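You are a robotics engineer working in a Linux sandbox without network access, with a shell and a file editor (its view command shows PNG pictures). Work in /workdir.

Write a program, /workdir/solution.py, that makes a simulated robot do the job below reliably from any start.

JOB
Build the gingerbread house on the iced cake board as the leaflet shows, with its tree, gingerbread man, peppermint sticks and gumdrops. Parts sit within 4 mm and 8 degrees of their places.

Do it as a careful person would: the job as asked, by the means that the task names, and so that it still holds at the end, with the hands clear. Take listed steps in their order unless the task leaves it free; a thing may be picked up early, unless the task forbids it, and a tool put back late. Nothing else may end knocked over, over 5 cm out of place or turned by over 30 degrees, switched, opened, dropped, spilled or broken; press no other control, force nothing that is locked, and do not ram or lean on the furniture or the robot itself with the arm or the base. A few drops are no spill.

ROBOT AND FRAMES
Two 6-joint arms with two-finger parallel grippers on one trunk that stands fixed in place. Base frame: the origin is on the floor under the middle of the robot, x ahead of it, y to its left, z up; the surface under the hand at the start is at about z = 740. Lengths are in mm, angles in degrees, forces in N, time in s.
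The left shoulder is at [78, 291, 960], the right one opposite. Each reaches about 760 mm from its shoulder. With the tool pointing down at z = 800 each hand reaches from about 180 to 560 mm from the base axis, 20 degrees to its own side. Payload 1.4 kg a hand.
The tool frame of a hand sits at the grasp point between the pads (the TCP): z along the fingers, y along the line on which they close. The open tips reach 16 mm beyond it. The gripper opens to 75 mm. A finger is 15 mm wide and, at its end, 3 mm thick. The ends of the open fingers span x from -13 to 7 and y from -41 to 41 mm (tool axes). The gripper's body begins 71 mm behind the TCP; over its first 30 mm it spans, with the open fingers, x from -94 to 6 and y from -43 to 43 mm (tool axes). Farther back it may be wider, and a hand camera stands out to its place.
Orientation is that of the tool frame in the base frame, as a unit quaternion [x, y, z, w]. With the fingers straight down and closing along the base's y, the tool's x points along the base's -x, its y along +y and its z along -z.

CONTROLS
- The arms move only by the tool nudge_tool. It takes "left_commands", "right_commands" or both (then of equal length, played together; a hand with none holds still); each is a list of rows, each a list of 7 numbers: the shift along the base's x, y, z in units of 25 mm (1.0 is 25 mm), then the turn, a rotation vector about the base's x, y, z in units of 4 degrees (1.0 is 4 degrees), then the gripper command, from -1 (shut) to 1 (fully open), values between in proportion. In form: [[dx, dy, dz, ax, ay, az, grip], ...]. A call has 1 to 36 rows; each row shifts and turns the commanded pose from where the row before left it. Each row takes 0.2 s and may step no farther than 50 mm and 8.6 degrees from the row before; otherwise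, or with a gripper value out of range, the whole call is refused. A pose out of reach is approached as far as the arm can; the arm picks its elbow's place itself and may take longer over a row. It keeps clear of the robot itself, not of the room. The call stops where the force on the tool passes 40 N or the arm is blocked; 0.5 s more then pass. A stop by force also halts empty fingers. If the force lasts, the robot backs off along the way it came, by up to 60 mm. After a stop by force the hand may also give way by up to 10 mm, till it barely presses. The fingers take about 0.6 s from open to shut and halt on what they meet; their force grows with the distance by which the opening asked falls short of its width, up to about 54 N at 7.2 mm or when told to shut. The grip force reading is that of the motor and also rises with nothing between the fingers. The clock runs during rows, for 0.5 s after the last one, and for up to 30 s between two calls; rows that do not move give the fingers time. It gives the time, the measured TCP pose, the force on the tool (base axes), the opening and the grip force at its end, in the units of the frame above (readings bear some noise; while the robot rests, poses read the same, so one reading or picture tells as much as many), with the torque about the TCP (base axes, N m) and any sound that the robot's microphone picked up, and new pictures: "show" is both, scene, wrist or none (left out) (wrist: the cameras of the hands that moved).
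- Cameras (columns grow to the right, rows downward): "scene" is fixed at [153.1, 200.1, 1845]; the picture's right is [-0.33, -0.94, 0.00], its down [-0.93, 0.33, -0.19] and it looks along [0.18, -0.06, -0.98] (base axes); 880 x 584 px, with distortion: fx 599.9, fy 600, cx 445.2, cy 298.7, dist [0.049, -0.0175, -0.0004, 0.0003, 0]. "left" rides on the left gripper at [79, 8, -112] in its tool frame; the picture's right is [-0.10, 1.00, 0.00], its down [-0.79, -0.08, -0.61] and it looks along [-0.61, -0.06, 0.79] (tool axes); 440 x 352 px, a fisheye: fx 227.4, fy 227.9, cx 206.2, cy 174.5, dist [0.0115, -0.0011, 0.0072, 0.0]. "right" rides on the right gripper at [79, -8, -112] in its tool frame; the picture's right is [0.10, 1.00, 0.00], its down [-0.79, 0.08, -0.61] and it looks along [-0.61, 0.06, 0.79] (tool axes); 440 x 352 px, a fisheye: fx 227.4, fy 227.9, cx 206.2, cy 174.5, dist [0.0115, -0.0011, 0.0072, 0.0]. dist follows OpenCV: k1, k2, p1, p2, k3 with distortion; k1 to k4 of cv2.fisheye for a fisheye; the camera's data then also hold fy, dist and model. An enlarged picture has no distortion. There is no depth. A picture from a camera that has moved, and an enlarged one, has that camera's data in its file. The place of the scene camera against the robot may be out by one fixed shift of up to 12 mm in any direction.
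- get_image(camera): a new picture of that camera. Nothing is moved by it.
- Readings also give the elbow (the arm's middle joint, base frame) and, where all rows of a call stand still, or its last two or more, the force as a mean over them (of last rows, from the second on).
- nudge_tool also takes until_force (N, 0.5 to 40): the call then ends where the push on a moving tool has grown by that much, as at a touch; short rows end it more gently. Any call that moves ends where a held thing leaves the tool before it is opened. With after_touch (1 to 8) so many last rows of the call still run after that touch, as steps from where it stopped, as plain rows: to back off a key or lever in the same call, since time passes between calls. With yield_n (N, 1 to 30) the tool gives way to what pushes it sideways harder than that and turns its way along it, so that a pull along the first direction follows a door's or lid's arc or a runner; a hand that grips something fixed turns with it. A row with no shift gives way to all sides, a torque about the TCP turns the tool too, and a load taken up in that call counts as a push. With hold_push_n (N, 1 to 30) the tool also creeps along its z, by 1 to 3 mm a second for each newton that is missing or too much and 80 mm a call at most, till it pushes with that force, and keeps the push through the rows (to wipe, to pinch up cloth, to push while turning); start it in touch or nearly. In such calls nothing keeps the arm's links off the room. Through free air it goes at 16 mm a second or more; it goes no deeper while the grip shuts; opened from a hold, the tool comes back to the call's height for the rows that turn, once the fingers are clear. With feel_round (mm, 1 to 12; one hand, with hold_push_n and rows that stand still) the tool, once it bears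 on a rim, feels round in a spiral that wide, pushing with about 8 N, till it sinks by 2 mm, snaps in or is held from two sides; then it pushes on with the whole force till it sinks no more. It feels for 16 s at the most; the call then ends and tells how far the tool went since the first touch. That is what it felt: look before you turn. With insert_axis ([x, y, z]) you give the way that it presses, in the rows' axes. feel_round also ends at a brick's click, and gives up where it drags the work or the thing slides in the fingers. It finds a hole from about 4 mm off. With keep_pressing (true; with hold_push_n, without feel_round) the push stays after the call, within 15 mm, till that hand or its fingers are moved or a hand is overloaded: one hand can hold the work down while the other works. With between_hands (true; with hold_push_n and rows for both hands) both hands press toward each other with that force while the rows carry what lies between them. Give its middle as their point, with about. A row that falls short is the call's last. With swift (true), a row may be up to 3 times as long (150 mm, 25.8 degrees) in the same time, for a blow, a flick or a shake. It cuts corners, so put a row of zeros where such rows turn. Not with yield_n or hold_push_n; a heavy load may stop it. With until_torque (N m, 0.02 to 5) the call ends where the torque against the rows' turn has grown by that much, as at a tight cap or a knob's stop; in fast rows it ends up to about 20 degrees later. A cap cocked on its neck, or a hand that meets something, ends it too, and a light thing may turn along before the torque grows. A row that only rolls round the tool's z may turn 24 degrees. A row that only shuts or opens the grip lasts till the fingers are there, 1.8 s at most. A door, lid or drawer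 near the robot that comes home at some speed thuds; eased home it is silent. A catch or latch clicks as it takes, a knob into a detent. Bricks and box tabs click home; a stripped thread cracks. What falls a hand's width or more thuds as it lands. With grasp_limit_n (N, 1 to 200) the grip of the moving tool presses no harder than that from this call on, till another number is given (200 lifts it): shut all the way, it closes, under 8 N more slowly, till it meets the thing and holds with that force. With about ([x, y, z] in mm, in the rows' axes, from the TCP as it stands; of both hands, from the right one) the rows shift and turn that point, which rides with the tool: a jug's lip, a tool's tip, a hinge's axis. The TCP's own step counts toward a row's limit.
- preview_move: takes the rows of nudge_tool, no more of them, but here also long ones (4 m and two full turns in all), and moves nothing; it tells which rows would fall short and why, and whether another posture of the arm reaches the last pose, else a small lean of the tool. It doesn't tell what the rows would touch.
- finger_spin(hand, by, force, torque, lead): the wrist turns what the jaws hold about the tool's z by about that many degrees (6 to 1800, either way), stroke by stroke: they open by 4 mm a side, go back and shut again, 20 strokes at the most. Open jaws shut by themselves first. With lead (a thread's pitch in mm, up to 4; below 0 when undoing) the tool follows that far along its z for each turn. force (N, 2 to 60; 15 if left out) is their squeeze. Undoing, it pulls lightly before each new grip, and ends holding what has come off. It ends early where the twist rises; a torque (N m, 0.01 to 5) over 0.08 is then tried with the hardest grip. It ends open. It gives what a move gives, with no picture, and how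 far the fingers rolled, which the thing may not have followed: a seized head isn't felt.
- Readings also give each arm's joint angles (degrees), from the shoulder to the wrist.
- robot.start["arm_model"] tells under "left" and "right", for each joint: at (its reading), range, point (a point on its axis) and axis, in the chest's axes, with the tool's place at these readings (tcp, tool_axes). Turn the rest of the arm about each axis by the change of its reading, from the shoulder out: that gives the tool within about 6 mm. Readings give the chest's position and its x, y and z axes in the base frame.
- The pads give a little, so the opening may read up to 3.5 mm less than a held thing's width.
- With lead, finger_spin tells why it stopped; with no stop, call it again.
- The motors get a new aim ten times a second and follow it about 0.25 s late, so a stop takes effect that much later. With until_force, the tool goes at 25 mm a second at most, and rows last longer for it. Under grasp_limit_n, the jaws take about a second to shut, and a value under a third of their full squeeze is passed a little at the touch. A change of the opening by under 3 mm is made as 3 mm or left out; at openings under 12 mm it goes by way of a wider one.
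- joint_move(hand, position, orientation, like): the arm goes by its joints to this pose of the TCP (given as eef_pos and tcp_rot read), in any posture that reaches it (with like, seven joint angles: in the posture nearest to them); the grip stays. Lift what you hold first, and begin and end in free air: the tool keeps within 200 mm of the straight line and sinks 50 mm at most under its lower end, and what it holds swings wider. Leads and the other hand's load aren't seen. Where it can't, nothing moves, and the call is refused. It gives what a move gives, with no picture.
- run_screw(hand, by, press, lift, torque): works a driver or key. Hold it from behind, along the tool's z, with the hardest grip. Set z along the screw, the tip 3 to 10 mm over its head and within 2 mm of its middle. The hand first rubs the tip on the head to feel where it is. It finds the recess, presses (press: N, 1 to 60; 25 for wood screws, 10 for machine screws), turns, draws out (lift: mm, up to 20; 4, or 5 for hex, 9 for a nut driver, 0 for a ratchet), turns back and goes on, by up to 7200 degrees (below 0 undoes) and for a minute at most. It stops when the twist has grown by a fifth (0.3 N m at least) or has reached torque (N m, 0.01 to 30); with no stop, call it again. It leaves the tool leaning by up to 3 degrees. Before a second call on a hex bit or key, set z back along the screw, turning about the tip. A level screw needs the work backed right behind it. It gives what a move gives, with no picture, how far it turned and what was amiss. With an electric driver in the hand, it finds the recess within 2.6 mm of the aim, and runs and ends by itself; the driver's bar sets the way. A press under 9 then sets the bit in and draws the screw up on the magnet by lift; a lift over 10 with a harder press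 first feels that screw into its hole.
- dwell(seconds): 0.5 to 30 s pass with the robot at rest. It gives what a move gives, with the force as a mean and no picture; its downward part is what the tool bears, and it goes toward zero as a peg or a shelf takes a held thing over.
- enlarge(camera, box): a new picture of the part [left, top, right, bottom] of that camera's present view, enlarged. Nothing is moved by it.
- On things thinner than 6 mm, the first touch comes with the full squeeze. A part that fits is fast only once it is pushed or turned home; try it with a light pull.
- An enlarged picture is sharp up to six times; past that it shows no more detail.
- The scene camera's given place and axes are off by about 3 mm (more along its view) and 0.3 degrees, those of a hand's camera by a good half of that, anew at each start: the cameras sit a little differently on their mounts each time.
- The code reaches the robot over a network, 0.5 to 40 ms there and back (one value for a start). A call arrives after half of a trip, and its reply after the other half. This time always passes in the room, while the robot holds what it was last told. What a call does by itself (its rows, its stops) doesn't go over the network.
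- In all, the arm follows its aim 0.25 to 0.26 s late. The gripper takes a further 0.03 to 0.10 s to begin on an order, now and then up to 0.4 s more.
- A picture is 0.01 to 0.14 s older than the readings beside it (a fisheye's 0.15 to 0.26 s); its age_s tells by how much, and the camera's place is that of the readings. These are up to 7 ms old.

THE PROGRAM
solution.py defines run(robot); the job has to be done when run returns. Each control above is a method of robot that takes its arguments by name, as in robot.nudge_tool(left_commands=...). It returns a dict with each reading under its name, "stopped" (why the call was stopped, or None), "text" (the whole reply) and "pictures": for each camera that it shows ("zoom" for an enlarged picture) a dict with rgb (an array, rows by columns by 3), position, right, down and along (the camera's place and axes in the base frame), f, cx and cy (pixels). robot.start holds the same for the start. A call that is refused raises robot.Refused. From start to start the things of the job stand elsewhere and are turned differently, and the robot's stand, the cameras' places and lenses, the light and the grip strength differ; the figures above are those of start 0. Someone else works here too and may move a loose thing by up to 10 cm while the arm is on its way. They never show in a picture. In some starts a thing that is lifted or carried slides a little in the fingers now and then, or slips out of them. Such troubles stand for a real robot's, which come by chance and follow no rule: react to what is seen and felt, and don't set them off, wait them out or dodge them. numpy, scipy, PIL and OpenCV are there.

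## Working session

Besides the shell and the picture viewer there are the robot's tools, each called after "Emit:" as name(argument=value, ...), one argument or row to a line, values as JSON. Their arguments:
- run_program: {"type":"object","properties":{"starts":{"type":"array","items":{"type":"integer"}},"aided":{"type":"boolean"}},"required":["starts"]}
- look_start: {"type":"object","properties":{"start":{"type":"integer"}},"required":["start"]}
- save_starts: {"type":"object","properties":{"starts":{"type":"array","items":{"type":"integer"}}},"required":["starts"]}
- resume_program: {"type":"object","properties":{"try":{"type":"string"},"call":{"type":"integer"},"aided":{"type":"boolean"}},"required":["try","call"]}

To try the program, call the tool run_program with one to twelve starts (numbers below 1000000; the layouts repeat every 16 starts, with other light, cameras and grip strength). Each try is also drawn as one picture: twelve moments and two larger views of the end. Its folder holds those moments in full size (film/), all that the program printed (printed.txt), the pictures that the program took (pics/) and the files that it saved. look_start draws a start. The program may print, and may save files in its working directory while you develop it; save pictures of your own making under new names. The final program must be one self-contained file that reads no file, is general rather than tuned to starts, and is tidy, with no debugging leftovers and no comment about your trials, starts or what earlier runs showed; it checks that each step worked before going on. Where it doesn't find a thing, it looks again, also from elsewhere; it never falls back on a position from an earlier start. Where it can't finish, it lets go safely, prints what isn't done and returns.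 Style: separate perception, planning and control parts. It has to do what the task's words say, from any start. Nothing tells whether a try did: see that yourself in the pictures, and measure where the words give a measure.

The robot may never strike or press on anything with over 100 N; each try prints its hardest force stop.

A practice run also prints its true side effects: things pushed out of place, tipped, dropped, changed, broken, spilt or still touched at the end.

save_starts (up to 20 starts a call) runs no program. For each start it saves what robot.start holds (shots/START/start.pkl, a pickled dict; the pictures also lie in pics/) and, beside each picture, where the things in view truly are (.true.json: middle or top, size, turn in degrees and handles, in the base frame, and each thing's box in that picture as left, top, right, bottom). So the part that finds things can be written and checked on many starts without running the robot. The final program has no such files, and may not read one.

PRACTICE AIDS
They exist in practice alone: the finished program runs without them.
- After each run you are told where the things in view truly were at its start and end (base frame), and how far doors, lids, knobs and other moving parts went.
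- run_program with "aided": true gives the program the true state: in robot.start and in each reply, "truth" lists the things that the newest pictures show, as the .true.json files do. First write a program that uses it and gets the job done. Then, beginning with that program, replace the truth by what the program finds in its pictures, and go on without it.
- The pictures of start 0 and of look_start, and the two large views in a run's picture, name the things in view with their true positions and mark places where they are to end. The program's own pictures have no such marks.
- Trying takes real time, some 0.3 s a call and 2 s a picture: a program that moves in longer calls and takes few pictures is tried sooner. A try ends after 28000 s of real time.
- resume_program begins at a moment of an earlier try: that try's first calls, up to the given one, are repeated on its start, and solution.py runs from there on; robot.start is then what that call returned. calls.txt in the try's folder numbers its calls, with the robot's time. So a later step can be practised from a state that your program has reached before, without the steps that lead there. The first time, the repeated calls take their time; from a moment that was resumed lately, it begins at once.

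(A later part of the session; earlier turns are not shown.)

```bash
cd /workdir/dev; cat src/g_arm.py src/j_plan.py
```

```text
from f_kinematics import *

# ======================================================================================
# Control: one arm with its hand and camera
# ======================================================================================

ROW_MM, ROW_DEGREES, MOST_ROWS = 25.0, 4.0, 36
TRAVEL_PACE, CAREFUL_PACE, FINE_PACE = 34.0, 12.0, 4.0
# Friction and play leave a joint short of its aim by the same amount only if it always comes from the same side.
USUAL_SIDES = np.array([1, 1, 1, -1, 1, 1])
LEAST_BEND = np.radians(9)
RUN_UP = np.radians([0.9, 0.6, 1.2, 1.2, 1.8, 5.0])
FRICTION, SLACK = np.radians([0.1, 0.4, 0.2, 0.55, 0.25, 0.2]), np.radians(0.15)
MOST_SAG = np.radians([1.5, 2.5, 4.0, 3.5, 2.5, 3.0])
CREEP_STEP, CREEP_GAIN, ARRIVED, CLOSE_ENOUGH = 3.0, 0.5, 0.6, 0.25
# A joint that has to turn faster than this (per mm of the way) cannot be kept from turning back.
BRISK = np.radians(0.06)
# How far the tool may fall behind its aim before it counts as held up; the arm presses with about 0.8 N for each mm.
STALL, SOFT_STALL = 4.5, 2.5
# In a yielding move the arm keeps its elbow steady, and so follows a line more closely.
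STEADILY = {"yield_n": 30}


class Trouble(Exception):
    """A step did not go as planned."""


class Stopped(Trouble):
    """The robot stopped a move: the hand has met something, or has lost what it held."""


class FellShort(Trouble):
    """The robot ended a move at a pose that it cannot or will not reach."""


def pose_in(reading, hand):
    return pose(Rotation.from_quat(reading[hand + "_tcp_rot"]).as_matrix(), reading[hand + "_eef_pos"])


def camera_pose(picture):
    axes = np.array([picture["right"], picture["down"], picture["along"]]).T
    return pose(Rotation.from_matrix(axes).as_matrix(), picture["position"])


class Arm:
    """One arm. Its true posture is the one read + bias; the one read is the one aimed at + sag - friction."""

    def __init__(self, robot, hand):
        self.robot, self.hand, self.linkage = robot, hand, Linkage(robot.start, hand)
        picture = robot.start["pictures"][hand]
        self.aim = pose_in(robot.start, hand)
        self.tool = Body(hand + " hand", self.aim, PALM)
        self.camera = Body(hand + " camera", inverse(self.aim) @ camera_pose(picture), parent=self.tool)
        self.fingers = [Body("finger", np.eye(4), FINGERS[side], self.tool) for side in (1, -1)]
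        self.links = [Body("link", np.eye(4), block((-36, -36, -30), (36, 36, length + 20), UNSURE))
                      for length in self.linkage.lengths[:2]]
        self.parts = [self.tool, *self.fingers, *self.links]
        self.lens = View(picture, self.camera)
        self.offsets, self.bias, self.sag, self.sides = np.zeros((4, 6))
        self.opening, self.held = WIDEST, None
        self._note(robot.start)
        self.wanted = self.read

    def _note(self, reading):
        joints = np.radians(np.array(reading[self.hand + "_joint angles"])[Linkage.JOINTS])
        self.read = self.linkage.nearest(pose_in(reading, self.hand), joints)
        self.gap, self.squeeze = reading[self.hand + "_finger_gap"], reading[self.hand + "_finger_force"]
        for side, finger in zip((1, -1), self.fingers):
            finger.local = shift(y=side * self.gap / 2)
        self.set_bias(self.bias)

    def set_bias(self, bias):
        self.bias = bias
        joints, self.tool.local = self.linkage.frames(self.posture)
        for link, first, last in zip(self.links, joints, joints[1:]):
            along = unit(last - first)
            across = unit(np.cross(Z, along))
            link.local = pose(np.c_[across, np.cross(along, across), along], first)

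    def adopt_tool_pose(self):
        """Takes the tool's pose, as pictures have corrected it, for the true one."""
        self.set_bias(self.linkage.nearest(self.tool.local, self.posture) - self.read)

    @property
    def posture(self):
        return self.read + self.bias

    @property
    def aimed(self):
        return self.linkage.nearest(self.aim, self.read)

    @property
    def limits(self):
        limits = self.linkage.limits + self.offsets[:, None]
        limits[2, 0] = self.linkage.crook + LEAST_BEND + max(self.offsets[2], 0)
        return limits

    def _timed(self, postures, pace):
        """Tool poses, one for each row, along the postures: about pace mm apart, closer at both ends."""
        fine = np.vstack([np.linspace(a, b, 16, endpoint=False) for a, b in zip(postures, postures[1:])] + [postures[-1:]])
        T = self.linkage.tool(fine)
        turns = Rotation.from_matrix(T[1:, :3, :3] @ T[:-1, :3, :3].transpose(0, 2, 1)).magnitude()
        steps = np.maximum(np.linalg.norm(np.diff(T[:, :3, 3], axis=0), axis=1), 270 * turns)
        way = np.r_[0, np.cumsum(steps + 1e-9)]
        count = int(np.ceil(way[-1] / pace + min(way[-1] / pace, 2.0)))
        speed = np.minimum(np.minimum(np.arange(count) + 1, count - np.arange(count)), 3)
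        marks = np.cumsum(speed) / speed.sum() * way[-1]
        return list(self.linkage.tool(np.stack([np.interp(marks, way, joint) for joint in fine.T], axis=1)))

    def _send(self, poses, **options):
        for first in range(0, len(poses), MOST_ROWS):
            line = [self.aim, *poses[first:first + MOST_ROWS]]
            rows = [[*((b[:3, 3] - a[:3, 3]) / ROW_MM).tolist(),
                     *(np.degrees(rot_log(b @ inverse(a))) / ROW_DEGREES).tolist(), 2 * self.opening / WIDEST - 1]
                    for a, b in zip(line, line[1:])]
            reply = self.robot.nudge_tool(**{self.hand + "_commands": rows}, **options)
            self._note(reply)
            self.aim = line[-1]
            if reply["stopped"] or "out of reach" in reply["text"]:
                log("INTERRUPTED", self.hand, reply["stopped"], [l for l in reply["text"].split("\n") if "reach" in l])
                self.aim, self.wanted = self.linkage.tool(self.read), self.read
                raise Stopped(reply["stopped"]) if reply["stopped"] else FellShort(f"the {self.hand} arm does not reach")

    def _aims(self, postures):
        """The aims for true postures: each joint is led by its friction, in the way that it turns next."""
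        aims = []
        for posture in np.array(postures) - self.bias:
            self.sides = np.clip(self.sides + (posture - self.wanted) / SLACK, -1, 1)
            aims += [q - self.sag + FRICTION * self.sides for q in (self.wanted, posture)]
            self.wanted = posture
        low, high = self.linkage.limits.T + np.radians([[0.4], [-0.4]])
        low[2] = self.linkage.crook + 0.75 * LEAST_BEND
        return np.clip(aims, low, high)

    def follow(self, *legs, **options):
        """Each leg is (true postures, pace); the arm pauses at the end of each."""
        poses, last = [], self.aimed
        for postures, pace in legs:
            aims = np.vstack([last, self._aims(postures)])
            poses += self._timed(aims, pace)
            poses, last = poses + poses[-1:], aims[-1]
        self._send(poses, **options)

    def line(self, last):
        """True postures along the straight line to a tool pose."""
        postures = [self.wanted + self.bias]
        first = self.linkage.tool(postures[0])
        for share in np.linspace(0, 1, int(gap_between(first, last)[0] / 10) + 2)[1:]:
            postures.append(self.linkage.nearest(blend(first, last, share), postures[-1]))
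        return postures[1:]

    def _onward(self, track, point, step, sides, gain):
        """Turns of the joints, none against its side, that move a point of the tool by a step and towards its track."""
        T, slopes = self.linkage.slopes(self.posture)
        miss = pose_twist(inverse(T @ shift(*point)) @ track @ shift(*point))
        miss[:3] *= max(1 - CLOSE_ENOUGH / (np.linalg.norm(miss[:3]) + 1e-9), 0)
        slopes[:3] += np.cross(slopes[3:].T, point).T
        weights = np.repeat((1, 45), 3)[:, None]
        forward = np.r_[step @ T[:3, :3], 0, 0, 0]
        plain = np.linalg.lstsq(weights * slopes, forward, rcond=None)[0]
        wish = weights[:, 0] * (forward + gain * miss * np.repeat((1, 0.5), 3))
        return sides * nnls(np.vstack([weights * slopes, 10 * np.eye(6)]) * sides, np.r_[wish, 10 * plain])[0]

    def creep(self, first, last, point=(0, 0, 0), stall=STALL):
        """Goes along the line between two true tool poses in short steps, keeping a point of the tool on its track.

        No joint turns back on the way, so that friction and play stay taken up. Tells whether the point arrived; it has
        not if it fell behind by stall.
        """
        start, way = apply(first, point), apply(last, point) - apply(first, point)
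        heading, length = unit(way), np.linalg.norm(way)

        def progress(read):
            return (apply(self.linkage.tool(read + self.bias), point) - start) @ heading

        if progress(self.wanted) < progress(self.read):
            self.wanted = self.read
        rates = self.posture - self.linkage.nearest(shift(*-heading) @ self.tool.world, self.posture)
        sides = np.where(np.where(np.abs(rates) > BRISK, rates, self.sides) < 0, -1, 1)
        while (done := progress(self.read)) < length - ARRIVED:
            behind, step = progress(self.wanted) - done, np.clip(length - done, 1.5, CREEP_STEP)
            if behind > stall:
                return False
            turns = self._onward(blend(first, last, done / length), point, step * heading, sides, CREEP_GAIN * (behind < 2))
            aims = np.array([self.aimed, self._aims([self.wanted + self.bias + turns])[-1]])
            self._send(self._timed(aims, 1.5 * CAREFUL_PACE), **STEADILY)
            miss = apply(self.tool.world, point) - start - progress(self.read) * heading  # DEV
            log("      creep", progress(self.read), progress(self.wanted) - progress(self.read), miss, np.degrees(turns))
            if progress(self.read) - done > 0.7 * step:
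                self._take_stock()
        return True

    def _take_stock(self):
        """Notes how far the joints hang off their aims, now that nothing holds the tool up."""
        self.sag, self.wanted = self.read - self.aimed + FRICTION * self.sides, self.read

    def run_up(self, posture, heading=-Z):
        """The posture from which to come to rest at this one, ready to move on along the heading."""
        T = self.linkage.tool(posture)
        rates = (self.linkage.nearest(shift(*(32 * heading)) @ T, posture) - posture) / 4
        sides = np.where(np.abs(rates) > np.radians(0.05), np.sign(rates), USUAL_SIDES)
        return posture - rates - RUN_UP * sides

    def settle(self, posture, heading=-Z, route=(), **options):
        """Comes to rest at a true posture in free air, by way of the route and a run-up."""
        legs = [([*route, self.run_up(posture, heading)], TRAVEL_PACE), ([posture], 2 * FINE_PACE)]
        self.follow(*legs, **options)
        self._take_stock()
        if np.any(np.abs(self.sag) > MOST_SAG):
            log("RESYNC", self.hand, np.degrees(self.sag))
            self.aim, self.sag = self.linkage.tool(self.read + FRICTION * self.sides), np.zeros(6)

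    def close_in(self, T, heading):
        """Comes to rest at a true tool pose nearby."""
        self.settle(self.linkage.nearest(T, self.posture), heading, **STEADILY)

    def grip(self, opening, rows=3, **options):
        self.opening = float(opening)
        self._send([self.aim] * rows, **options)

    def picture(self, box=None):
        if box is None:
            return View(self.robot.get_image(camera=self.hand)["pictures"][self.hand], self.camera)
        return View(self.robot.enlarge(camera=self.hand, box=[int(v) for v in box])["pictures"]["zoom"], self.camera)

    def close_up(self, points, margin=14, least=84):
        """An enlarged picture of the part of the view that holds these points of the world."""
        pixels = self.lens.pixels(apply(inverse(self.camera.world), points))
        pixels = pixels[np.isfinite(pixels[:, 0])]
        if not len(pixels):
            return self.picture()
        low, high = (np.clip(p, (50, 0), (370, 205)) for p in (pixels.min(axis=0) - margin, pixels.max(axis=0) + margin))
        half = np.clip((high - low) / 2, least / 2, 115)
        middle = np.clip((low + high) / 2, half, self.lens.size - half)
        return self.picture([*(middle - half), *(middle + half)])
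from i_space import *

# ======================================================================================
# Planning: which hand takes a part, and how
# ======================================================================================

DOWN = turn(Y, 180)
PAD_DEPTH = 7.0
# Where the middle of the pads may lie on a part: (x, z) in its frame, and the same mirrored.
GRIP_SPOTS = {"wall": [(0, 42), (20, 42), (0, 51)], "window gable": [(0, 84), (24, 70)], "doorway gable": [(0, 82), (24, 68)],
              "door": [], "man": [(0, 34), (0, 44)], "lower tree half": [(0, 31), (12, 43), (11, 63)],
              "upper tree half": [(14, 43), (18, 41), (13, 64)], "roof": [(0, 16)], "chimney": [(0, 39)], "stick": [(0, 48)],
              "red gumdrop": [(0, 11.5)], "green gumdrop": [(0, 11.5)], "yellow gumdrop": [(0, 11.5)]}
# Grips from edge to edge: their height and span. The thin door breaks if it is taken by its faces.
EDGE_GRIPS = {"door": (29, 29.8), "lower tree half": (61.5, 35.2), "upper tree half": (61.5, 35.2)}
LIFT_OUT = 32.0
# By how much the fingers are opened beyond a part's width.
PICK_MARGIN, PLACE_MARGIN = 20.0, 9.0
LEAST_CLEARANCE = 1.0


class Grasp:
    """The tool's pose in a part's frame, with the width between the fingers and how awkward it is."""

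    def __init__(self, x, z, yaw, tilt, width, cost=0.0):
        self.local = shift(x, 0, z) @ turn(Z, yaw) @ turn(Y, tilt) @ DOWN @ shift(z=-PAD_DEPTH)
        self.width, self.cost = width, cost + (tilt / 35) ** 2 + (x / 30) ** 2


@lru_cache(maxsize=None)
def grasps(name):
    spots = sorted({(side * x, z) for x, z in GRIP_SPOTS[name] for side in (1, -1)})
    if name in COOKIES:
        widths = {0: COOKIE, 180: COOKIE}
    elif name == "chimney":
        widths = {0: 30, 90: 36, 180: 30, 270: 36}
    else:
        widths = dict.fromkeys(range(0, 360, 15), 10 if name == "stick" else 19.5)
    tilts = range(-60, 61, 5)
    found = [Grasp(x, z, yaw, tilt, widths[yaw]) for (x, z), yaw, tilt in product(spots, widths, tilts)]
    if name in EDGE_GRIPS:
        found += [Grasp(0, EDGE_GRIPS[name][0], yaw, tilt, EDGE_GRIPS[name][1], 2.5) for yaw, tilt in product((90, 270), tilts)]
    points = surface(SHAPES[name], 4.0)[0]
    return [g for g in found if apply(inverse(g.local), points)[:, 2].min() > -54]


def strain(arm, poses):
    """How hard tool poses are on an arm: small well inside its range, infinite outside."""
    postures = arm.linkage.posture(poses)
    low, high = arm.limits.T
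    room = np.minimum(postures - low, high - postures) - LIMIT_MARGIN
    with np.errstate(invalid="ignore", over="ignore"):
        return np.where(np.all(room > 0, axis=-1), 2 * np.exp(-room / np.radians([8, 8, 12, 2, 8, 8])).sum(axis=-1), np.inf)


def raised(T, heights, direction=Z):
    """One or many poses, moved by each of the heights; the heights run along a new first axis."""
    return np.array([shift(*(h * direction)) @ T for h in heights])


class Transfer:
    """A way to move one part: the arm, the grasp, the part's lean as it is taken, and its place on the board."""

    def __init__(self, part, step, arm, grasp, lean, place, cost):
        self.part, self.step, self.arm, self.grasp, self.lean, self.place, self.cost = part, step, arm, grasp, lean, place, cost

    def pick_pose(self):
        return self.part.world @ turn(X, self.lean) @ self.grasp.local


def reachable_transfers(arms, part, step, board):
    """All transfers that the arms can reach with the board at that pose, the easiest first."""
    options = grasps(part.name)
    G, own = np.array([g.local for g in options]), np.array([g.cost for g in options])
    leans = (0, -3, 3, -6, 6, -9, 9, -11, 11) if part.name in COOKIES else (0,)
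    found = []
    for arm in arms:
        picks = np.array([strain(arm, raised(part.world @ turn(X, lean) @ G, (0, LIFT_OUT))).max(axis=0) + (lean / 6) ** 2
                          for lean in leans])
        for place in step.places:
            T = board @ place
            costs = own + picks.min(axis=0) + strain(arm, raised(T @ G, (0, step.entry + 14), T[:3, 2])).max(axis=0)
            found += [Transfer(part, step, arm, options[i], leans[picks[:, i].argmin()], place, costs[i]) for i in np.nonzero(costs < 99)[0]]
    return sorted(found, key=lambda transfer: transfer.cost)


def plan_transfer(scene, part, step):
    """The transfer that is easiest on the arm and leaves the hand most room; None if there is none."""
    spaces = {arm: Space(scene, arm, without=[part], other_postures=[]) for arm in scene.arms}

    def crowding(arm, poses, gap):
        room = spaces[arm].clearance(arm.linkage.posture(poses), gap).min()
        return 4 * np.exp(-(room - LEAST_CLEARANCE) / 3) if room > LEAST_CLEARANCE else np.inf

    picks, best, tried = {}, None, 0
    for transfer in reachable_transfers(scene.arms, part, step, scene.board.world):
        if best and (transfer.cost > best.cost or tried > 150):
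            break
        arm, grasp, T = transfer.arm, transfer.grasp, scene.board.world @ transfer.place
        if (part, arm, grasp) in scene.failed:
            continue
        if (arm, grasp) not in picks:
            picks[arm, grasp] = crowding(arm, raised(transfer.pick_pose(), (3, 18, LIFT_OUT)), grasp.width + PICK_MARGIN)
        if np.isfinite(picks[arm, grasp]):
            transfer.cost += picks[arm, grasp] + crowding(arm, raised(T @ grasp.local, (3, 15, 35), T[:3, 2]), grasp.width + PLACE_MARGIN)
            tried += 1
            if transfer.cost < (best.cost if best else np.inf):
                best = transfer
    return best


def plan_group(scene, steps):
    """Transfers for as many of the steps as can be done, in the best order and with the best choice of parts."""
    plans = [[]]
    for step in steps:
        for part in scene.loose(step.name):
            first = plan_transfer(scene, part, step)
            if first:
                with scene.supposing(part, scene.board, first.place):
                    plans.append([first, *plan_group(scene, [s for s in steps if s is not step])])
    return min(plans, key=lambda plan: (-len(plan), sum(transfer.cost for transfer in plan)))
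```

```bash
cd /workdir/dev; cat src/h_scene.py src/k_moves.py
```

```text
from g_arm import *

# ======================================================================================
# Perception: the arms' joint offsets, and where the things of the job stand
# ======================================================================================

BOARD_TOP = TABLE_Z + BOARD_THICKNESS
MOUNT_LOW, MOUNT_HIGH = np.array([-80, -440, 794]), np.array([163, 440, 861])
PACKED = {"wide rack": zip(("wall", "wall", "doorway gable", "window gable"), (shift(0, y, RACK_FLOOR) for y in RACK_SLOTS)),
          "narrow rack": zip(("door", "man", "lower tree half", "upper tree half"), (shift(0, y, RACK_FLOOR) for y in RACK_SLOTS)),
          "stick holder": [("stick", shift(x, 0, 4)) for x in (-20, 20)]}
PACKED = {name: list(parts) for name, parts in PACKED.items()}
# What stands on the table, with the turn (degrees) after which it looks the same, and the step to seek it by.
STANDING = {"board": (360, 4), "wide rack": (360, 6), "narrow rack": (360, 6), "roof": (180, 6), "chimney": (180, 15),
            "stick holder": (180, 10), "red gumdrop": (1, 1), "green gumdrop": (1, 1), "yellow gumdrop": (1, 1)}
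STANDING_DOUBTS = {"wide rack": (0, 180), "narrow rack": (0, 180), "chimney": (0, 90)}
SURE_SHARE, LEAST_SHARE = 0.75, 0.5


def standing(mm, degrees):
    return mm, mm, 0.01, 0.002, 0.002, degrees


class Calibration:
    """Fits each arm's joint offsets, and the board's place, to where the hand cameras saw the board."""

    MIDDLE, NOISE = shift(-20, 0, 110), np.r_[0.7, 0.7, 0.7, np.radians([0.25, 0.25, 0.25])]

    def __init__(self, arms, board):
        self.arms, self.board, self.sightings = arms, board, []

    def add(self, arm):
        self.sightings.append((self.arms.index(arm), arm.read, inverse(self.board.world) @ arm.camera.world))

    def _misses(self, v):
        board = shift(v[12], v[13], BOARD_TOP) @ turn(Z, v[14])
        found = [v[:12] / 4]
        for i, read, seen in self.sightings:
            arm = self.arms[i]
            reckoned = arm.linkage.tool(read + np.radians(v[6 * i:6 * i + 6])) @ self.MIDDLE
            found.append(pose_twist(inverse(reckoned) @ board @ seen @ inverse(arm.camera.local) @ self.MIDDLE) / self.NOISE)
        return np.concatenate(found)

    def solve(self):
        """Gives the typical miss, in units of the expected noise."""
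        first = np.r_[np.degrees([a.offsets for a in self.arms]).ravel(), self.board.local[:2, 3], yaw_of(self.board.local)]
        result = least_squares(self._misses, first, loss="soft_l1", ftol=1e-4)
        self.board.local = shift(*result.x[12:14], BOARD_TOP) @ turn(Z, result.x[14])
        for arm, offsets in zip(self.arms, np.radians(result.x[:12]).reshape(2, 6)):
            arm.offsets = offsets
            arm.set_bias(offsets)
        return float(np.sqrt(np.mean(result.fun[12:] ** 2)))


class Scene:
    """The things of the job, as Bodies named for their shapes; what stands on a thing has it as its parent."""

    def __init__(self, arms):
        self.arms, self.things, self.tints, self.places, self.failed = arms, [], {}, {}, set()
        self.board = self.add("board")
        self.mount = Body("mount", np.eye(4), block(MOUNT_LOW, MOUNT_HIGH, HAND))
        self.unseen = [Body("unseen", np.eye(4), block((170, -600, TABLE_Z), (700, 620, 860), UNSURE))]
        self.table, self.seen_from = [(0, 0, -1)], None
        self.far_edge = np.array([[0.0], [560.0], [20.0]])

    def add(self, name):
        thing = Body(name, np.eye(4), SHAPES[name])
        self.things += [thing, *(Body(part, T, SHAPES[part], thing) for part, T in PACKED.get(name, ()))]
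        return thing

    def family(self, thing):
        return [b for b in self.things if thing in b.chain()]

    def named(self, name):
        return [b for b in self.things if b.name == name]

    def other(self, arm):
        return self.arms[1 - self.arms.index(arm)]

    def snapshot(self, arm, view, known=()):
        return Snapshot(view, self.tints.get(arm, 0), [*known, self.mount, *(b for a in self.arms for b in a.parts)])

    def near(self, point, reach=300):
        """The bodies that may hide something at a point, or show behind it."""
        close = [b for b in self.things if np.linalg.norm(b.world[:2, 3] - point[:2]) < reach]
        return [*close, self.mount, *(b for arm in self.arms for b in arm.parts)]

    def on_table(self, point):
        return np.all([a * point[0] + b * point[1] + c < 0 for a, b, c in self.table], axis=0)

    def seek(self, thing, snapshots, area=WORK_AREA, spread=(2, 0.5), count=10):
        """Puts a thing where the snapshots show it best; gives the share of its outline that shows there."""
        family, (period, step) = self.family(thing), STANDING[thing.name]
        mesh = joined([b.mesh.moved(inverse(thing.world) @ b.world) for b in family])
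        field = ColourField(snapshots, area, mesh)
        height, trials, last_yaw = BOARD_TOP if thing is self.board else TABLE_Z, [], yaw_of(thing.local)

        def allowed(x, y):
            """The leaflet's pictures, beyond the board and the racks, are not to be taken for small things."""
            corner = self.board.world[:2, 3] - (0, 100)
            return self.on_table((x, y)) & ((x < corner[0]) | (y < corner[1]) | thing.name.endswith(("board", "rack")))

        for score, T in field.candidates(height, np.arange(0, period, step), count, allowed):
            for yaw in STANDING_DOUBTS.get(thing.name, (0,)):
                thing.local = T @ turn(Z, yaw)
                share, seen_from = self._verify(family, apply(thing.world, field.marks[0][1]), snapshots, spread)
                trials.append((share * score ** 0.25, share, thing.local, seen_from))
            if max(trial[1] for trial in trials) > SURE_SHARE:
                break
        log("seek", thing.name, [(round(t[1], 2), *np.round(t[2][:2, 3]).astype(int).tolist(), round(yaw_of(t[2]))) for t in trials])
        _, share, thing.local, self.seen_from = max(trials, key=lambda trial: trial[0])
        thing.local = thing.local @ turn(Z, period * round((last_yaw - yaw_of(thing.local)) / period))
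        return share

    def _verify(self, family, points, snapshots, spread):
        """Fits a thing to the snapshots that show it largest; gives its support and the pose of their first camera."""
        def worth(s):
            size = s.view.f[0] / np.linalg.norm((s.view.camera.world - family[0].world)[:3, 3])
            return s.sample(points[None])[1].mean() ** 2 * np.sqrt(size)

        views = [s.view.fixed() for s in sorted(snapshots, key=worth, reverse=True)[:3] if worth(s) > 0.1]
        if not views:
            return 0.0, snapshots[0].view.camera.world
        free = {family[0]: standing(10, 10), **{v.camera: np.repeat(spread, 3) for v in views}}
        others = [b for b in self.near(family[0].position) if b in self.things or b is self.mount]
        fit = Fit(views, family, others, free, (16, 12, 9, 7, 5, 3))
        return float(np.mean([fit.support([b])[1] for b in family])), views[0].camera.world

    def place_mount(self, views):
        """The plate that carries the arms overhangs the table; where its edge shows, its place is measured."""
        self.mount.mesh = block((MOUNT_HIGH[0] - 300, -380, MOUNT_LOW[2]), (MOUNT_HIGH[0], 380, MOUNT_HIGH[2]), HAND)
        fit = Fit(views, [self.mount], [], {self.mount: (5, 0.01, 0.01, 0.002, 0.002, 0.3)}, (20, 14, 9, 6))
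        self.mount.mesh = block(MOUNT_LOW, MOUNT_HIGH, HAND)
        log("mount", fit.support([self.mount]), self.mount.local[0, 3], yaw_of(self.mount.local))

    def loose(self, name):
        return [b for b in self.named(name) if b.parent is not self.board]

    @contextmanager
    def supposing(self, thing, parent, local):
        before = thing.parent, thing.local
        thing.parent, thing.local = parent, local
        try:
            yield
        finally:
            thing.parent, thing.local = before

    def backdrop(self, y, z):
        """How far ahead the room is free: the leaflet leans away behind the things, and other gear stands upright."""
        y_marks, edge, lean = self.far_edge
        return np.interp(y, y_marks, edge) + np.clip(0.5 * (z - TABLE_Z), 0, np.interp(y, y_marks, lean))

    def note_far_edge(self):
        points = np.vstack([apply(b.world, surface(b.mesh, 4.0)[0]) for b in self.things])
        y = np.arange(-700, 701, 20.0)
        beside = np.maximum(np.abs(points[:, 1] - y[:, None]) - 100, 0)
        edge = np.maximum(np.max(points[:, 0] - 0.5 * beside, axis=1) + 30, 495)
        self.far_edge = y, edge, np.clip(y - self.board.world[1, 3] + 40, 30, 110)
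from j_plan import *

# ======================================================================================
# Control: travelling, looking and surveying the table
# ======================================================================================

SURVEY = np.radians([(-22, -21, 108, 83, 90, 0), (-14, -4, 80, 83, 90, 0), (-5, -25, 100, 83, 90, 0),
                     (16, -4, 80, 83, 90, 0), (22, -21, 108, 83, 90, 0), (45, -25, 100, 83, 90, 0)])
SURVEY_BOXES = (45, 0, 225, 180), (195, 0, 375, 180)
PARKED = TUCKED + np.radians([-25, 0, 0, 0, 0, 0])
ROUTE_MARGINS = 22, 12, 6, 0
SEARCH_HEIGHT, SEARCH_REACH = 880.0, 130.0
FINGERS_BOX = (96, 0, 316, 180)
HAND_SPREAD = np.repeat((2.5, 0.6), 3)
LOOSE = ("wide rack", "narrow rack", "roof", "roof", "chimney", "stick holder", "red gumdrop", "green gumdrop",
         "yellow gumdrop")


def go_by_route(scene, arm, posture, heading, margins):
    """Brings an arm to rest at a posture, with the first of the margins that leaves a way; tells whether it got there."""
    space, gap = Space(scene, arm), max(arm.gap, arm.opening)
    if space.apart(posture[None], gap)[0] < 12:
        return False
    routes = (space.route(arm.posture, arm.run_up(posture, heading), gap, load_of(arm), margin) for margin in margins)
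    stops = next((stops for stops in routes if stops is not None), None)
    if stops is None:
        return False
    arm.set_bias(arm.offsets)
    try:
        arm.settle(posture, heading, stops)
    except FellShort:
        return False
    return True


def travel(scene, arm, posture, heading=-Z):
    """Brings an arm to rest at a posture, round everything; the other arm makes way if it has to."""
    other = scene.other(arm)
    if go_by_route(scene, arm, posture, heading, ROUTE_MARGINS[:2]):
        return
    if not other.held and np.abs(other.posture - PARKED).max() > 0.2:
        go_by_route(scene, other, PARKED, -Z, ROUTE_MARGINS)
    if not go_by_route(scene, arm, posture, heading, ROUTE_MARGINS):
        raise Trouble(f"there is no way for the {arm.hand} arm")


def travel_to_any(scene, arm, postures):
    """Goes to the first of the postures to which there is an easy way; tells whether there was one."""
    return any(np.abs(posture - arm.posture).max() < 1e-6 or go_by_route(scene, arm, posture, -Z, ROUTE_MARGINS[:1])
               for posture in postures)


def sweep(scene, arm):
    """Enlarged pictures of an arm's side of the table, and whole ones of its middle, each with the posture read."""
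    tiles, wide = [], []
    for posture in SURVEY:
        travel(scene, arm, posture)
        tiles += [(arm.read, arm.picture(box)) for box in SURVEY_BOXES]
        if posture[0] > np.radians(10):
            wide.append((arm.read, arm.picture()))
    return tiles, wide


def snapshots_of(scene, arm, shots):
    """The pictures of a sweep, placed by the joint offsets as they are known now."""
    now, snapshots = arm.tool.local, []
    for read, view in shots:
        arm.tool.local = arm.linkage.tool(read + arm.offsets)
        snapshots.append(Snapshot(view, scene.tints.get(arm, 0), [scene.mount, arm.tool, *arm.fingers]))
    arm.tool.local = now
    return snapshots


def sight_board(scene, arm, view):
    """Corrects the tool's pose by a picture of the board, without trusting it much; tells whether that worked."""
    board, tool = scene.board, arm.tool.local
    fit = Fit([view], [board], arm.parts, {arm.tool: (15, 15, 15, 4, 4, 4)}, (24, 18, 12, 9, 7, 5, 3))
    if fit.support([board])[1] < 0.72:
        known, arm.tool.local = board.local, tool
        scene.seek(board, [scene.snapshot(arm, view)], known[:2, 3] + [(-80, -80), (80, 80)], (15, 4))
        arm.tool.local = known @ inverse(board.local) @ scene.seen_from @ inverse(arm.camera.local)
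        board.local = known
        fit = Fit([view], [board], arm.parts, {arm.tool: (15, 15, 15, 4, 4, 4)}, (9, 5, 3))
    log("board", arm.hand, fit.support([board]), gap_between(tool, arm.tool.local))
    return fit.support([board])[1] > 0.72 and fit.support([board])[0] > 100


def calibrate(scene):
    """Each hand looks at the board from many postures; the same pictures tell where its camera sits."""
    calibration, placed = Calibration(scene.arms, scene.board), []
    for arm in scene.arms:
        travel(scene, scene.other(arm), PARKED)
        postures, _ = viewpoints(arm, scene.board.position, (240, 300, 360, 410), range(45, 90, 10), range(-40, 41, 20))
        views = []
        for posture in spread_out(postures[Space(scene, arm).clearance(postures, arm.gap) > 35], 8):
            if travel_to_any(scene, arm, [posture]):
                view = arm.picture(FINGERS_BOX)
                if sight_board(scene, arm, view):
                    views.append(view)
                    placed.append(view.fixed(scene.board))
                    calibration.add(arm)
                    calibration.solve()
        if len(views) < 4:
            raise Trouble(f"the {arm.hand} camera does not see the board")
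        before = arm.camera.local  # DEV
        Fit(views, arm.fingers, arm.parts, {arm.camera: (1.5, 1.5, 1.5, 0.05, 0.05, 0.05)}, (10, 5, 3))
        log("hand-eye", pose_twist(inverse(before) @ arm.camera.local)[:3], "miss", calibration.solve(), np.degrees(arm.offsets))
    calibration.solve()
    scene.place_mount(placed)


def search(scene, thing):
    """Looks for a thing on the table: round where it was thought to be, from several sides, and then everywhere."""
    last, known = thing.local, [b for b in scene.things if thing not in b.chain()]
    spots = [np.array(spot) for spot in product((230, 420, 600), range(-440, 561, 200))]
    spots = [last[:2, 3]] * 3 + sorted(filter(scene.on_table, spots), key=lambda spot: np.linalg.norm(spot - last[:2, 3]))
    snapshots = []
    for spot in spots:
        area = np.clip(spot + [(-SEARCH_REACH,), (SEARCH_REACH,)], *WORK_AREA)
        cells = np.array([(x, y, TABLE_Z + 10) for x in np.linspace(*area[:, 0], 9) for y in np.linspace(*area[:, 1], 9)])
        unseen = 0.3 ** sum((s.sample(cells[None])[1][0] for s in snapshots), np.zeros(len(cells)))
        thing.local = shift(z=-200) @ last
        for arm in sorted(scene.arms, key=lambda a: (bool(a.held), np.linalg.norm(a.linkage.base[:2] - spot))):
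            if travel_to_any(scene, arm, watching_postures(scene, arm, cells, np.outer(unseen, Z), SEARCH_HEIGHT)):
                snapshots.append(scene.snapshot(arm, arm.close_up(cells), known))
                if scene.seek(thing, snapshots, area, (4, 1)) > LEAST_SHARE:
                    return
                break
    thing.local = shift(z=-200) @ last
    raise Trouble(f"the {thing.name} is not to be found")


def survey(scene):
    """Finds the board, calibrates the arms on it, and finds all other things."""
    tiles, sightings = {}, []
    for arm in scene.arms:
        travel(scene, scene.other(arm), PARKED)
        tiles[arm], wide = sweep(scene, arm)
        scene.tints[arm] = table_tint(snapshots_of(scene, arm, tiles[arm]))
        for snapshot in snapshots_of(scene, arm, wide):
            share = scene.seek(scene.board, [snapshot], np.array([(230, -200), (680, 260)]), (15, 4), 3)
            sightings.append((share, scene.board.local))
    scene.board.local = max(sightings, key=lambda sighting: sighting[0])[1]
    calibrate(scene)
    snapshots = [s for arm in scene.arms for s in snapshots_of(scene, arm, tiles[arm])]
    scene.table = table_outline(snapshots)
    found, doubtful = scene.board, []
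    for name in LOOSE:
        for snapshot in snapshots:
            snapshot.cover(scene.family(found))
        found = scene.add(name)
        if scene.seek(found, snapshots) < LEAST_SHARE:
            found.local = shift(z=-200) @ found.local
            doubtful.append(found)
    for thing in doubtful:
        search(scene, thing)
    scene.unseen = []
    scene.note_far_edge()
```

```bash
cd /workdir/dev; cat src/d_vision.py src/c_hand.py src/f_kinematics.py
```

```text
from c_hand import *

# ======================================================================================
# Perception: pictures, and fitting the outlines of known shapes to them
# ======================================================================================

# How far (pixels) edges are sought in the successive rounds of a fit.
NARROW, WIDE = (8, 5, 3), (24, 16, 10, 6, 3)
SCATTERED_FITS = 10
STEP_KERNEL = np.array([0.7, 1, 0.8, 0, -0.8, -1, -0.7]) / 2.5
LINE_KERNEL = np.array([-0.6, -0.7, -0.4, 0.2, 0.9, 1.2, 0.9, 0.2, -0.4, -0.7, -0.6]) / 2.5


class Body:
    """A frame whose pose is estimated, relative to its parent; it may carry a mesh."""

    def __init__(self, name, local, mesh=None, parent=None):
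        self.name, self.local, self.mesh, self.parent = name, local, mesh, parent

    @property
    def world(self):
        return self.parent.world @ self.local if self.parent else self.local

    @property
    def position(self):
        return self.world[:3, 3]

    def chain(self):
        return [self] + (self.parent.chain() if self.parent else [])

    def attach(self, parent):
        self.local = inverse(parent.world) @ self.world if parent else self.world
        self.parent = parent


class View:
    """One picture, as chroma, with its lens and the Body of the camera that took it."""

    def __init__(self, picture, camera):
        self.camera = camera
        self.rgb = np.asarray(picture["rgb"])
        self.size = np.array(self.rgb.shape[1::-1])
        self.f = np.array([picture["f"], picture.get("fy", picture["f"])])
        self.centre = np.array([picture["cx"], picture["cy"]])
        self.model, self.dist = picture.get("model"), picture.get("dist")
        logs = np.log(cv2.GaussianBlur(self.rgb.astype(np.float32), (0, 0), 0.8) + DARK_LEVEL)
        self.chroma = np.dstack([logs[..., 0] - logs[..., 1], logs[..., 1] - logs[..., 2], logs.mean(axis=2)])

    def fixed(self, frame=None):
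        """The same picture with its camera fixed where it is now: in the world, or against a Body."""
        view = copy(self)
        view.camera = Body("camera", self.camera.world)
        view.camera.attach(frame)
        return view

    def pixels(self, points):
        """Where points in the camera's frame show; nan for those behind it."""
        xy = points[..., :2] / np.where(points[..., 2:] > 1e-3, points[..., 2:], np.nan)
        r = np.maximum(np.linalg.norm(xy, axis=-1, keepdims=True), 1e-9)
        if self.model == "fisheye":
            angle = np.arctan(r)
            xy = xy / r * angle * np.polyval([*self.dist[::-1], 1], angle ** 2)
        return xy * self.f + self.centre

    def holds(self, pixels, border=2):
        inside = np.all((pixels > border) & (pixels < self.size - 1 - border), axis=-1)
        if self.model == "fisheye":
            inside &= np.linalg.norm(pixels - self.centre, axis=-1) < FISHEYE_RADIUS
        return inside

    def sample(self, pixels, image=None):
        grid = np.nan_to_num(pixels, nan=-9.0).astype(np.float32)
        return cv2.remap(self.chroma if image is None else image, grid, None, cv2.INTER_LINEAR,
                         borderMode=cv2.BORDER_REPLICATE)

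    def ray(self, pixels):
        """The inverse of pixels, as unit rays."""
        xy = (pixels - self.centre) / self.f
        if self.model != "fisheye":
            return unit(np.concatenate([xy, np.ones_like(xy[..., :1])], axis=-1))
        angle = np.linalg.norm(xy, axis=-1, keepdims=True)
        angle /= np.polyval([*self.dist[::-1], 1], angle ** 2)
        return np.concatenate([unit(xy) * np.sin(angle), np.cos(angle)], axis=-1)


class Sight:
    """Casts rays from a camera at a set of bodies."""

    def __init__(self, camera, bodies):
        to_camera = inverse(camera.world)
        t = np.concatenate([apply(to_camera @ b.world, b.mesh.triangles) for b in bodies])
        material = np.concatenate([b.mesh.material for b in bodies])
        owner = np.concatenate([np.full(len(b.mesh.material), i) for i, b in enumerate(bodies)])
        normal = np.cross(t[:, 1] - t[:, 0], t[:, 2] - t[:, 0])
        level = np.sum(normal * t[:, 0], axis=1)
        front = (level < -1e-6) & (t[:, :, 2].max(axis=1) > 0)
        t, self.normal, self.level = t[front], normal[front], level[front]
        self.material, self.owner = material[front], owner[front]
        self.walls = [np.cross(t[:, k], t[:, k - 1]).astype(np.float32) for k in range(3)]

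    def cast(self, rays):
        """Distance, material and body index of what each unit ray meets first."""
        narrow = rays.astype(np.float32)
        hit = narrow @ self.walls[0].T >= 0
        for wall in self.walls[1:]:
            hit &= narrow @ wall.T >= 0
        ray, face = np.nonzero(hit)
        depth = self.level[face] / np.sum(self.normal[face] * rays[ray], axis=1)
        order = np.argsort(-depth)
        distance, material, owner = np.full(len(rays), 1e5), np.full(len(rays), TABLE), np.full(len(rays), -1)
        ray, face = ray[order], face[order]
        distance[ray], material[ray], owner[ray] = depth[order], self.material[face], self.owner[face]
        return distance, material, owner


class Outline:
    """Points on the visible outline of one body in one view, and the edges found for them."""

    def __init__(self, view, body, sight, search_reach):
        self.view, self.body, mesh, coarse = view, body, body.mesh, search_reach > 6
        T = inverse(view.camera.world) @ body.world
        eye = inverse(T)[:3, 3]
        self.f = min(view.f[0], np.linalg.norm(eye - mesh.ends[:, 0].mean(axis=0)) / FINEST_DETAIL)
        facing = np.sum(mesh.sides * unit(eye - mesh.ends[:, :1]), axis=2)
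        lines = (facing[:, 0] > 0.25) & (search_reach < 20)
        edges = np.nonzero(np.where(mesh.edge_material == PIPING, lines, facing[:, 0] * facing[:, 1] < 0))[0]
        a, b = apply(T, mesh.ends[edges, 0]), apply(T, mesh.ends[edges, 1])
        length = np.linalg.norm(unit(a) - unit(b), axis=1) * self.f / (7 if coarse else 5)
        marks = np.arange(0.5, length.sum())
        k = np.searchsorted(np.cumsum(length), marks)
        part = ((np.cumsum(length)[k] - marks) / length[k])[:, None]
        points = a[k] * part + b[k] * (1 - part)
        inside = view.holds(view.pixels(points), 4)
        points, k = points[inside], k[inside]
        out = unit(np.cross(points, (b - a)[k]))
        out *= np.copysign(1, np.sum(out * (mesh.sides[edges[k]].sum(axis=1) @ T[:3, :3].T), axis=1))[:, None]
        rays, reach, pixel = unit(points), np.linalg.norm(points, axis=1), 1 / self.f
        free = sight.cast(unit(rays + 0.3 * pixel * out))[0] > reach - 1.5
        _, within, _ = sight.cast(unit(rays - 2 * pixel * out))
        _, beyond, _ = sight.cast(unit(rays + 3 * pixel * out))
        own = mesh.edge_material[edges[k]]
        step = CHROMA[own] - CHROMA[beyond]
        keep = free & np.where(own == PIPING, (within == BROWN) & (beyond == BROWN), within == own) & TRACKED[own] & (beyond != UNSURE)
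        keep &= (np.linalg.norm(step, axis=1) > (LEAST_COARSE_STEP if coarse else LEAST_STEP)) & (coarse | (within != ICING))
        self.points, self.step = apply(inverse(T), points[keep]), step[keep]
        self.rays, self.out, self.is_line = rays[keep], out[keep], own[keep] == PIPING
        self.planes, self.weight = self.out, np.zeros(len(self.out))

    def search(self, reach):
        """Looks across each point, up to reach pixels, for the expected step in colour or the thin line."""
        if not len(self.points):
            return
        pixel, width = 1 / self.f, len(LINE_KERNEL) // 2
        offsets = np.arange(-reach - width, reach + width + 1.0)
        rays = self.rays[:, None] + offsets[None, :, None] * pixel * self.out[:, None]
        along = np.cross(self.rays, self.out)[:, None] * pixel
        colour = sum(self.view.sample(self.view.pixels(rays + s * along)) for s in (-1.5, 0, 1.5)) / 3
        profile = np.einsum("ntc,nc->nt", colour, self.step / np.sum(self.step ** 2, axis=1, keepdims=True))
        drop = np.where(self.is_line[:, None], *(cv2.filter2D(profile, -1, k[None]) for k in (LINE_KERNEL, STEP_KERNEL)))
        drop, offsets = drop[:, width:-width], offsets[width:-width]
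        peak = (drop[:, 1:-1] >= drop[:, :-2]) & (drop[:, 1:-1] > drop[:, 2:])
        merit = peak * np.minimum(drop[:, 1:-1], 0.6) * np.exp(-0.5 * (offsets[1:-1] / reach) ** 2)
        n, best = np.arange(len(drop)), merit.argmax(axis=1) + 1
        before, at, after = drop[n, best - 1], drop[n, best], drop[n, best + 1]
        found = offsets[best] + np.clip((before - after) / (2 * (before - 2 * at + after) - 1e-9), -0.5, 0.5)
        # Blur carries the lighter side's colour into the darker side.
        lighter = colour[n, best + width + 3, 2] - colour[n, best + width - 3, 2]
        found += 0.59 * BLUR * self.view.f[0] ** -1 * self.f * lighter * ~self.is_line
        self.planes = self.out - (found * pixel)[:, None] * self.rays
        self.weight = np.clip((at - 0.15) / 0.25, 0, 1) * (merit[n, best - 1] > 0)

    def misses(self):
        """How far (pixels) each point lies outside the edge found for it."""
        points = apply(inverse(self.view.camera.world) @ self.body.world, self.points)
        return np.sum(self.planes * unit(points), axis=1) * self.f

    def slopes(self, frame):
        """Change of the misses with a small motion of the body in the given frame's axes."""
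        camera = self.view.camera.world
        points = apply(self.body.world, self.points)
        scale = self.f / np.linalg.norm(points - camera[:3, 3], axis=1)
        normals = self.planes @ camera[:3, :3].T @ frame[:3, :3]
        return np.c_[normals, np.cross(apply(inverse(frame), points), normals)] * scale[:, None]


class Fit:
    """Adjusts the poses of the free bodies till the outlines of the watched ones match the views.

    free maps a Body to the spread (mm and degrees, in its own axes) of its present pose. With scatter, a random
    generator, the fit sets out from poses that are drawn from those spreads.
    """

    def __init__(self, views, watched, others, free, reaches, scatter=None):
        self.free = list(free)
        self.start = [b.local.copy() for b in self.free]
        spread = np.concatenate([np.r_[s[:3], np.radians(s[3:])] for s in map(np.array, free.values())])
        self.prior = np.diag(1 / np.maximum(spread, 1e-6) ** 2)
        if scatter:
            for body, change in zip(self.free, scatter.normal(0, 1.5 * spread).reshape(-1, 6)):
                body.local = body.local @ twist_pose(change)
        bodies = [b for b in dict.fromkeys([*watched, *others]) if b.mesh]
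        for reach in reaches:
            sights = {camera: Sight(camera, bodies) for camera in {v.camera for v in views}}
            self.outlines = [Outline(v, b, sights[v.camera], reach) for v in views for b in watched]
            self.outlines = [o for o in self.outlines if len(o.points)]
            for outline in self.outlines:
                outline.search(reach)
            for scale in np.maximum(np.array([0.6, 0.35, 0.2, 0.15]) * reach, 0.8):
                self._step(scale)

    def _step(self, scale):
        offset = np.concatenate([pose_twist(inverse(T) @ b.local) for T, b in zip(self.start, self.free)])
        information, pull = self.prior.copy(), self.prior @ offset
        for outline in self.outlines:
            miss = outline.misses()
            weight = outline.weight / (1 + (miss / scale) ** 2) ** 2 / EDGE_NOISE ** 2
            slopes = np.zeros((len(miss), len(offset)))
            for i, body in enumerate(self.free):
                sign = (body in outline.body.chain()) - (body in outline.view.camera.chain())
                if sign:
                    slopes[:, 6 * i:6 * i + 6] = sign * outline.slopes(body.world)
            information += slopes.T @ (slopes * weight[:, None])
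            pull += slopes.T @ (weight * miss)
        for body, change in zip(self.free, -np.linalg.solve(information, pull).reshape(-1, 6)):
            body.local = body.local @ twist_pose(change)

    def support(self, bodies, camera=None):
        """How many outline points of the bodies lie on an edge, and their share of all their points."""
        chosen = [o for o in self.outlines if o.body in bodies and camera in (None, o.view.camera)]
        good = sum(int(np.sum((o.weight > 0.3) & (np.abs(o.misses()) < 1.8))) for o in chosen)
        return good, good / max(sum(len(o.points) for o in chosen), 1)

    def closeness(self, body):
        """From 0 to 1: how closely a body's outline follows the edges."""
        merits = [o.weight / (1 + o.misses() ** 2) for o in self.outlines if o.body is body]
        return float(np.mean(np.concatenate(merits))) if merits else 0.0


def best_fit(views, watched, others, free, enough=0.0):
    """The fit that the views support best, of several; more are tried while too little of the first watched body shows."""
    start, results = [b.local for b in free], []
    for reaches, scatter in [(NARROW, None), (WIDE, None), *[(WIDE, np.random.default_rng(0))] * SCATTERED_FITS]:
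        for body, local in zip(free, start):
            body.local = local
        fit = Fit(views, watched, others, free, reaches, scatter)
        good, share = fit.support(watched)
        results.append((good * share, fit.support(watched[:1])[1], fit, [b.local for b in free]))
        _, share, fit, poses = max(results, key=lambda result: result[0])
        if len(results) > 1 and share >= enough:
            break
    log("    scattered", len(results), results[1][1], share) if len(results) > 2 else 0
    for body, local in zip(free, poses):
        body.local = local
    return fit
from b_kit import *

# ======================================================================================
# The hand's shape, in the tool frame
# ======================================================================================

# A finger, level by level: z, its least x, its thickness. Its front is flat.
FINGER_LEVELS = [(-62, -92, 24.4), (-53, -92, 23.9), (-35, -39, 16.7), (-23, -31, 11.4), (-11, -23.4, 6.9),
                 (1, -15.5, 4.9), (11.3, -6.3, 3.0), (13.3, -4.3, 2.5)]
FINGER_FRONT, FINGER_REACH, WIDEST = 6.2, 16.0, 75.0
FINGERS = {side: loft([(z, x, FINGER_FRONT, min(0, side * t), max(0, side * t)) for z, x, t in FINGER_LEVELS], HAND)
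           for side in (1, -1)}
PALM = block((-97, -43, -96), (6, 43, -62), UNSURE) + block((-73, -29, -200), (-15, 29, -96), UNSURE)


def ball_row(first, last, radius):
    count = int(np.linalg.norm(np.subtract(last, first)) / (1.1 * radius)) + 2
    return np.c_[np.linspace(first, last, count), np.full(count, radius)]


# Balls (x, y, z, radius) that fill the hand; those of a finger are counted from its pad.
FINGER_BALLS = np.vstack([ball_row((back + r, r, z), (7 - r, r, z), r) for z, back, r in (
    (14, -6, 2), (11, -8.5, 2), (7.5, -11.5, 2.2), (4, -14.5, 2.5), (0, -17.5, 2.8), (-5, -21, 3.2), (-11, -25, 3.8),
    (-18, -30, 5), (-27, -37, 7), (-39, -58, 9.5), (-54, -96, 13))])
PALM_BALLS = np.vstack([*(ball_row((-80, y, -79), (-11, y, -79), 19) for y in (-26, 0, 26)),
                        ball_row((-46, 0, -115), (-44, 0, -175), 34), (-84, 0, -97, 19),
                        ball_row((-15, 0, -125), (66, 0, -125), 13), (83, 0, -122, 24)])


def hand_balls(gap):
    pad = FINGER_BALLS + (0, gap / 2, 0, 0)
    return np.vstack([pad, pad * (1, -1, 1, 1), PALM_BALLS])
from e_search import *

# ======================================================================================
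# Kinematics
# ======================================================================================


def rotations(axis, angles):
    c, s = np.cos(angles), np.sin(angles)
    i, j = (axis + 1) % 3, (axis + 2) % 3
    R = np.zeros(np.shape(angles) + (3, 3))
    R[..., axis, axis], R[..., i, i], R[..., j, j], R[..., j, i], R[..., i, j] = 1, c, c, s, -s
    return R


class Linkage:
    """One arm: a turning base, three pitch joints, a side joint and a roll. Angles in radians."""

    JOINTS = [0, 1, 3, 4, 5, 6]

    def __init__(self, start, hand):
        model = start["arm_model"][hand]
        self.side = 1.0 if hand == "left" else -1.0
        self.limits = np.radians(np.array(model["range"])[self.JOINTS])
        at = np.radians(np.array(model["at"])[self.JOINTS])
        points, axes = (np.array(model[k])[self.JOINTS] for k in ("point", "axis"))
        wrist = points[4] + axes[4] * ((points[5] - points[4]) @ axes[4])
        self.base = np.r_[points[0, :2], points[1, 2]] + np.round(start["chest position"])
        self.neck = np.linalg.norm((points[1] - points[0])[:2])
        self.lengths = np.linalg.norm(np.diff([*points[1:4], wrist], axis=0), axis=1)
        self.crook = at[1] + at[2] - np.arccos((points[3, 2] - points[2, 2]) / self.lengths[1])
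        self.wrist_to_tcp = np.array(model["tool_axes"]) @ (np.array(model["tcp"]) - wrist)

    def frames(self, q):
        """The shoulder, elbow, pitch and wrist points, and the pose of the tool, for one or many postures."""
        q = np.asarray(q, float)
        swing = rotations(2, -self.side * q[..., 0])
        pitches = q[..., 1], q[..., 1] + q[..., 2] - self.crook, q[..., 1:4].sum(axis=-1)
        points = [self.base + swing[..., 0] * self.neck]
        for length, pitch in zip(self.lengths, pitches):
            points.append(points[-1] + length * (swing @ rotations(1, pitch))[..., 2])
        R = swing @ rotations(1, pitches[2]) @ rotations(0, self.side * (np.pi / 2 - q[..., 4])) \
            @ rotations(2, -self.side * q[..., 5])
        T = np.zeros(q.shape[:-1] + (4, 4))
        T[..., :3, :3], T[..., :3, 3], T[..., 3, 3] = R, points[-1] + R @ self.wrist_to_tcp, 1
        return np.stack(points, axis=-2), T

    def tool(self, q):
        return self.frames(q)[1]

    def posture(self, T):
        """Joint angles for one or many tool poses, elbow up; nan where out of reach."""
        R = T[..., :3, :3]
        wrist = T[..., :3, 3] - R @ self.wrist_to_tcp - self.base
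        heading = np.arctan2(wrist[..., 1], wrist[..., 0])
        local = rotations(2, -heading) @ R
        pitch = np.arctan2(local[..., 0, 2], local[..., 2, 2]) % (2 * np.pi)
        lean = -np.arcsin(np.clip(local[..., 1, 2], -1, 1))
        roll = np.arctan2(local[..., 1, 0], local[..., 1, 1])
        upper, fore, last = self.lengths
        out = np.hypot(wrist[..., 0], wrist[..., 1]) - self.neck - last * np.sin(pitch)
        up = wrist[..., 2] - last * np.cos(pitch)
        cosine = (out ** 2 + up ** 2 - upper ** 2 - fore ** 2) / (2 * upper * fore)
        bend = np.arccos(np.where(np.abs(cosine) <= 1, cosine, np.nan))
        shoulder = np.arctan2(out, up) - np.arctan2(fore * np.sin(bend), upper + fore * np.cos(bend))
        elbow = bend + self.crook
        return np.stack([-self.side * heading, shoulder, elbow, pitch - shoulder - elbow,
                         np.pi / 2 - self.side * lean, -self.side * roll], axis=-1)

    def slopes(self, q):
        """The tool's pose, and its motion (in its own axes) with each joint."""
        T = self.tool(q + np.vstack([np.zeros(6), 1e-5 * np.eye(6)]))
        D = inverse(T[0]) @ T[1:]
        return T[0], np.c_[D[:, :3, 3], D[:, 2, 1], D[:, 0, 2], D[:, 1, 0]].T / 1e-5

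    def nearest(self, T, q):
        """The posture near q that brings the tool to T, or as close to it as the arm reaches."""
        exact = self.posture(T)
        if np.all(np.isfinite(exact)) and exact[2] - self.crook > 0.15:
            return exact
        scale = np.array([1, 1, 1, 200, 200, 200])
        for _ in range(6):
            now, J = self.slopes(q)
            J, miss = J * scale[:, None], pose_twist(inverse(now) @ T) * scale
            q = q + np.linalg.solve(J.T @ J + 400 * np.eye(6), J.T @ miss)
        return q
```

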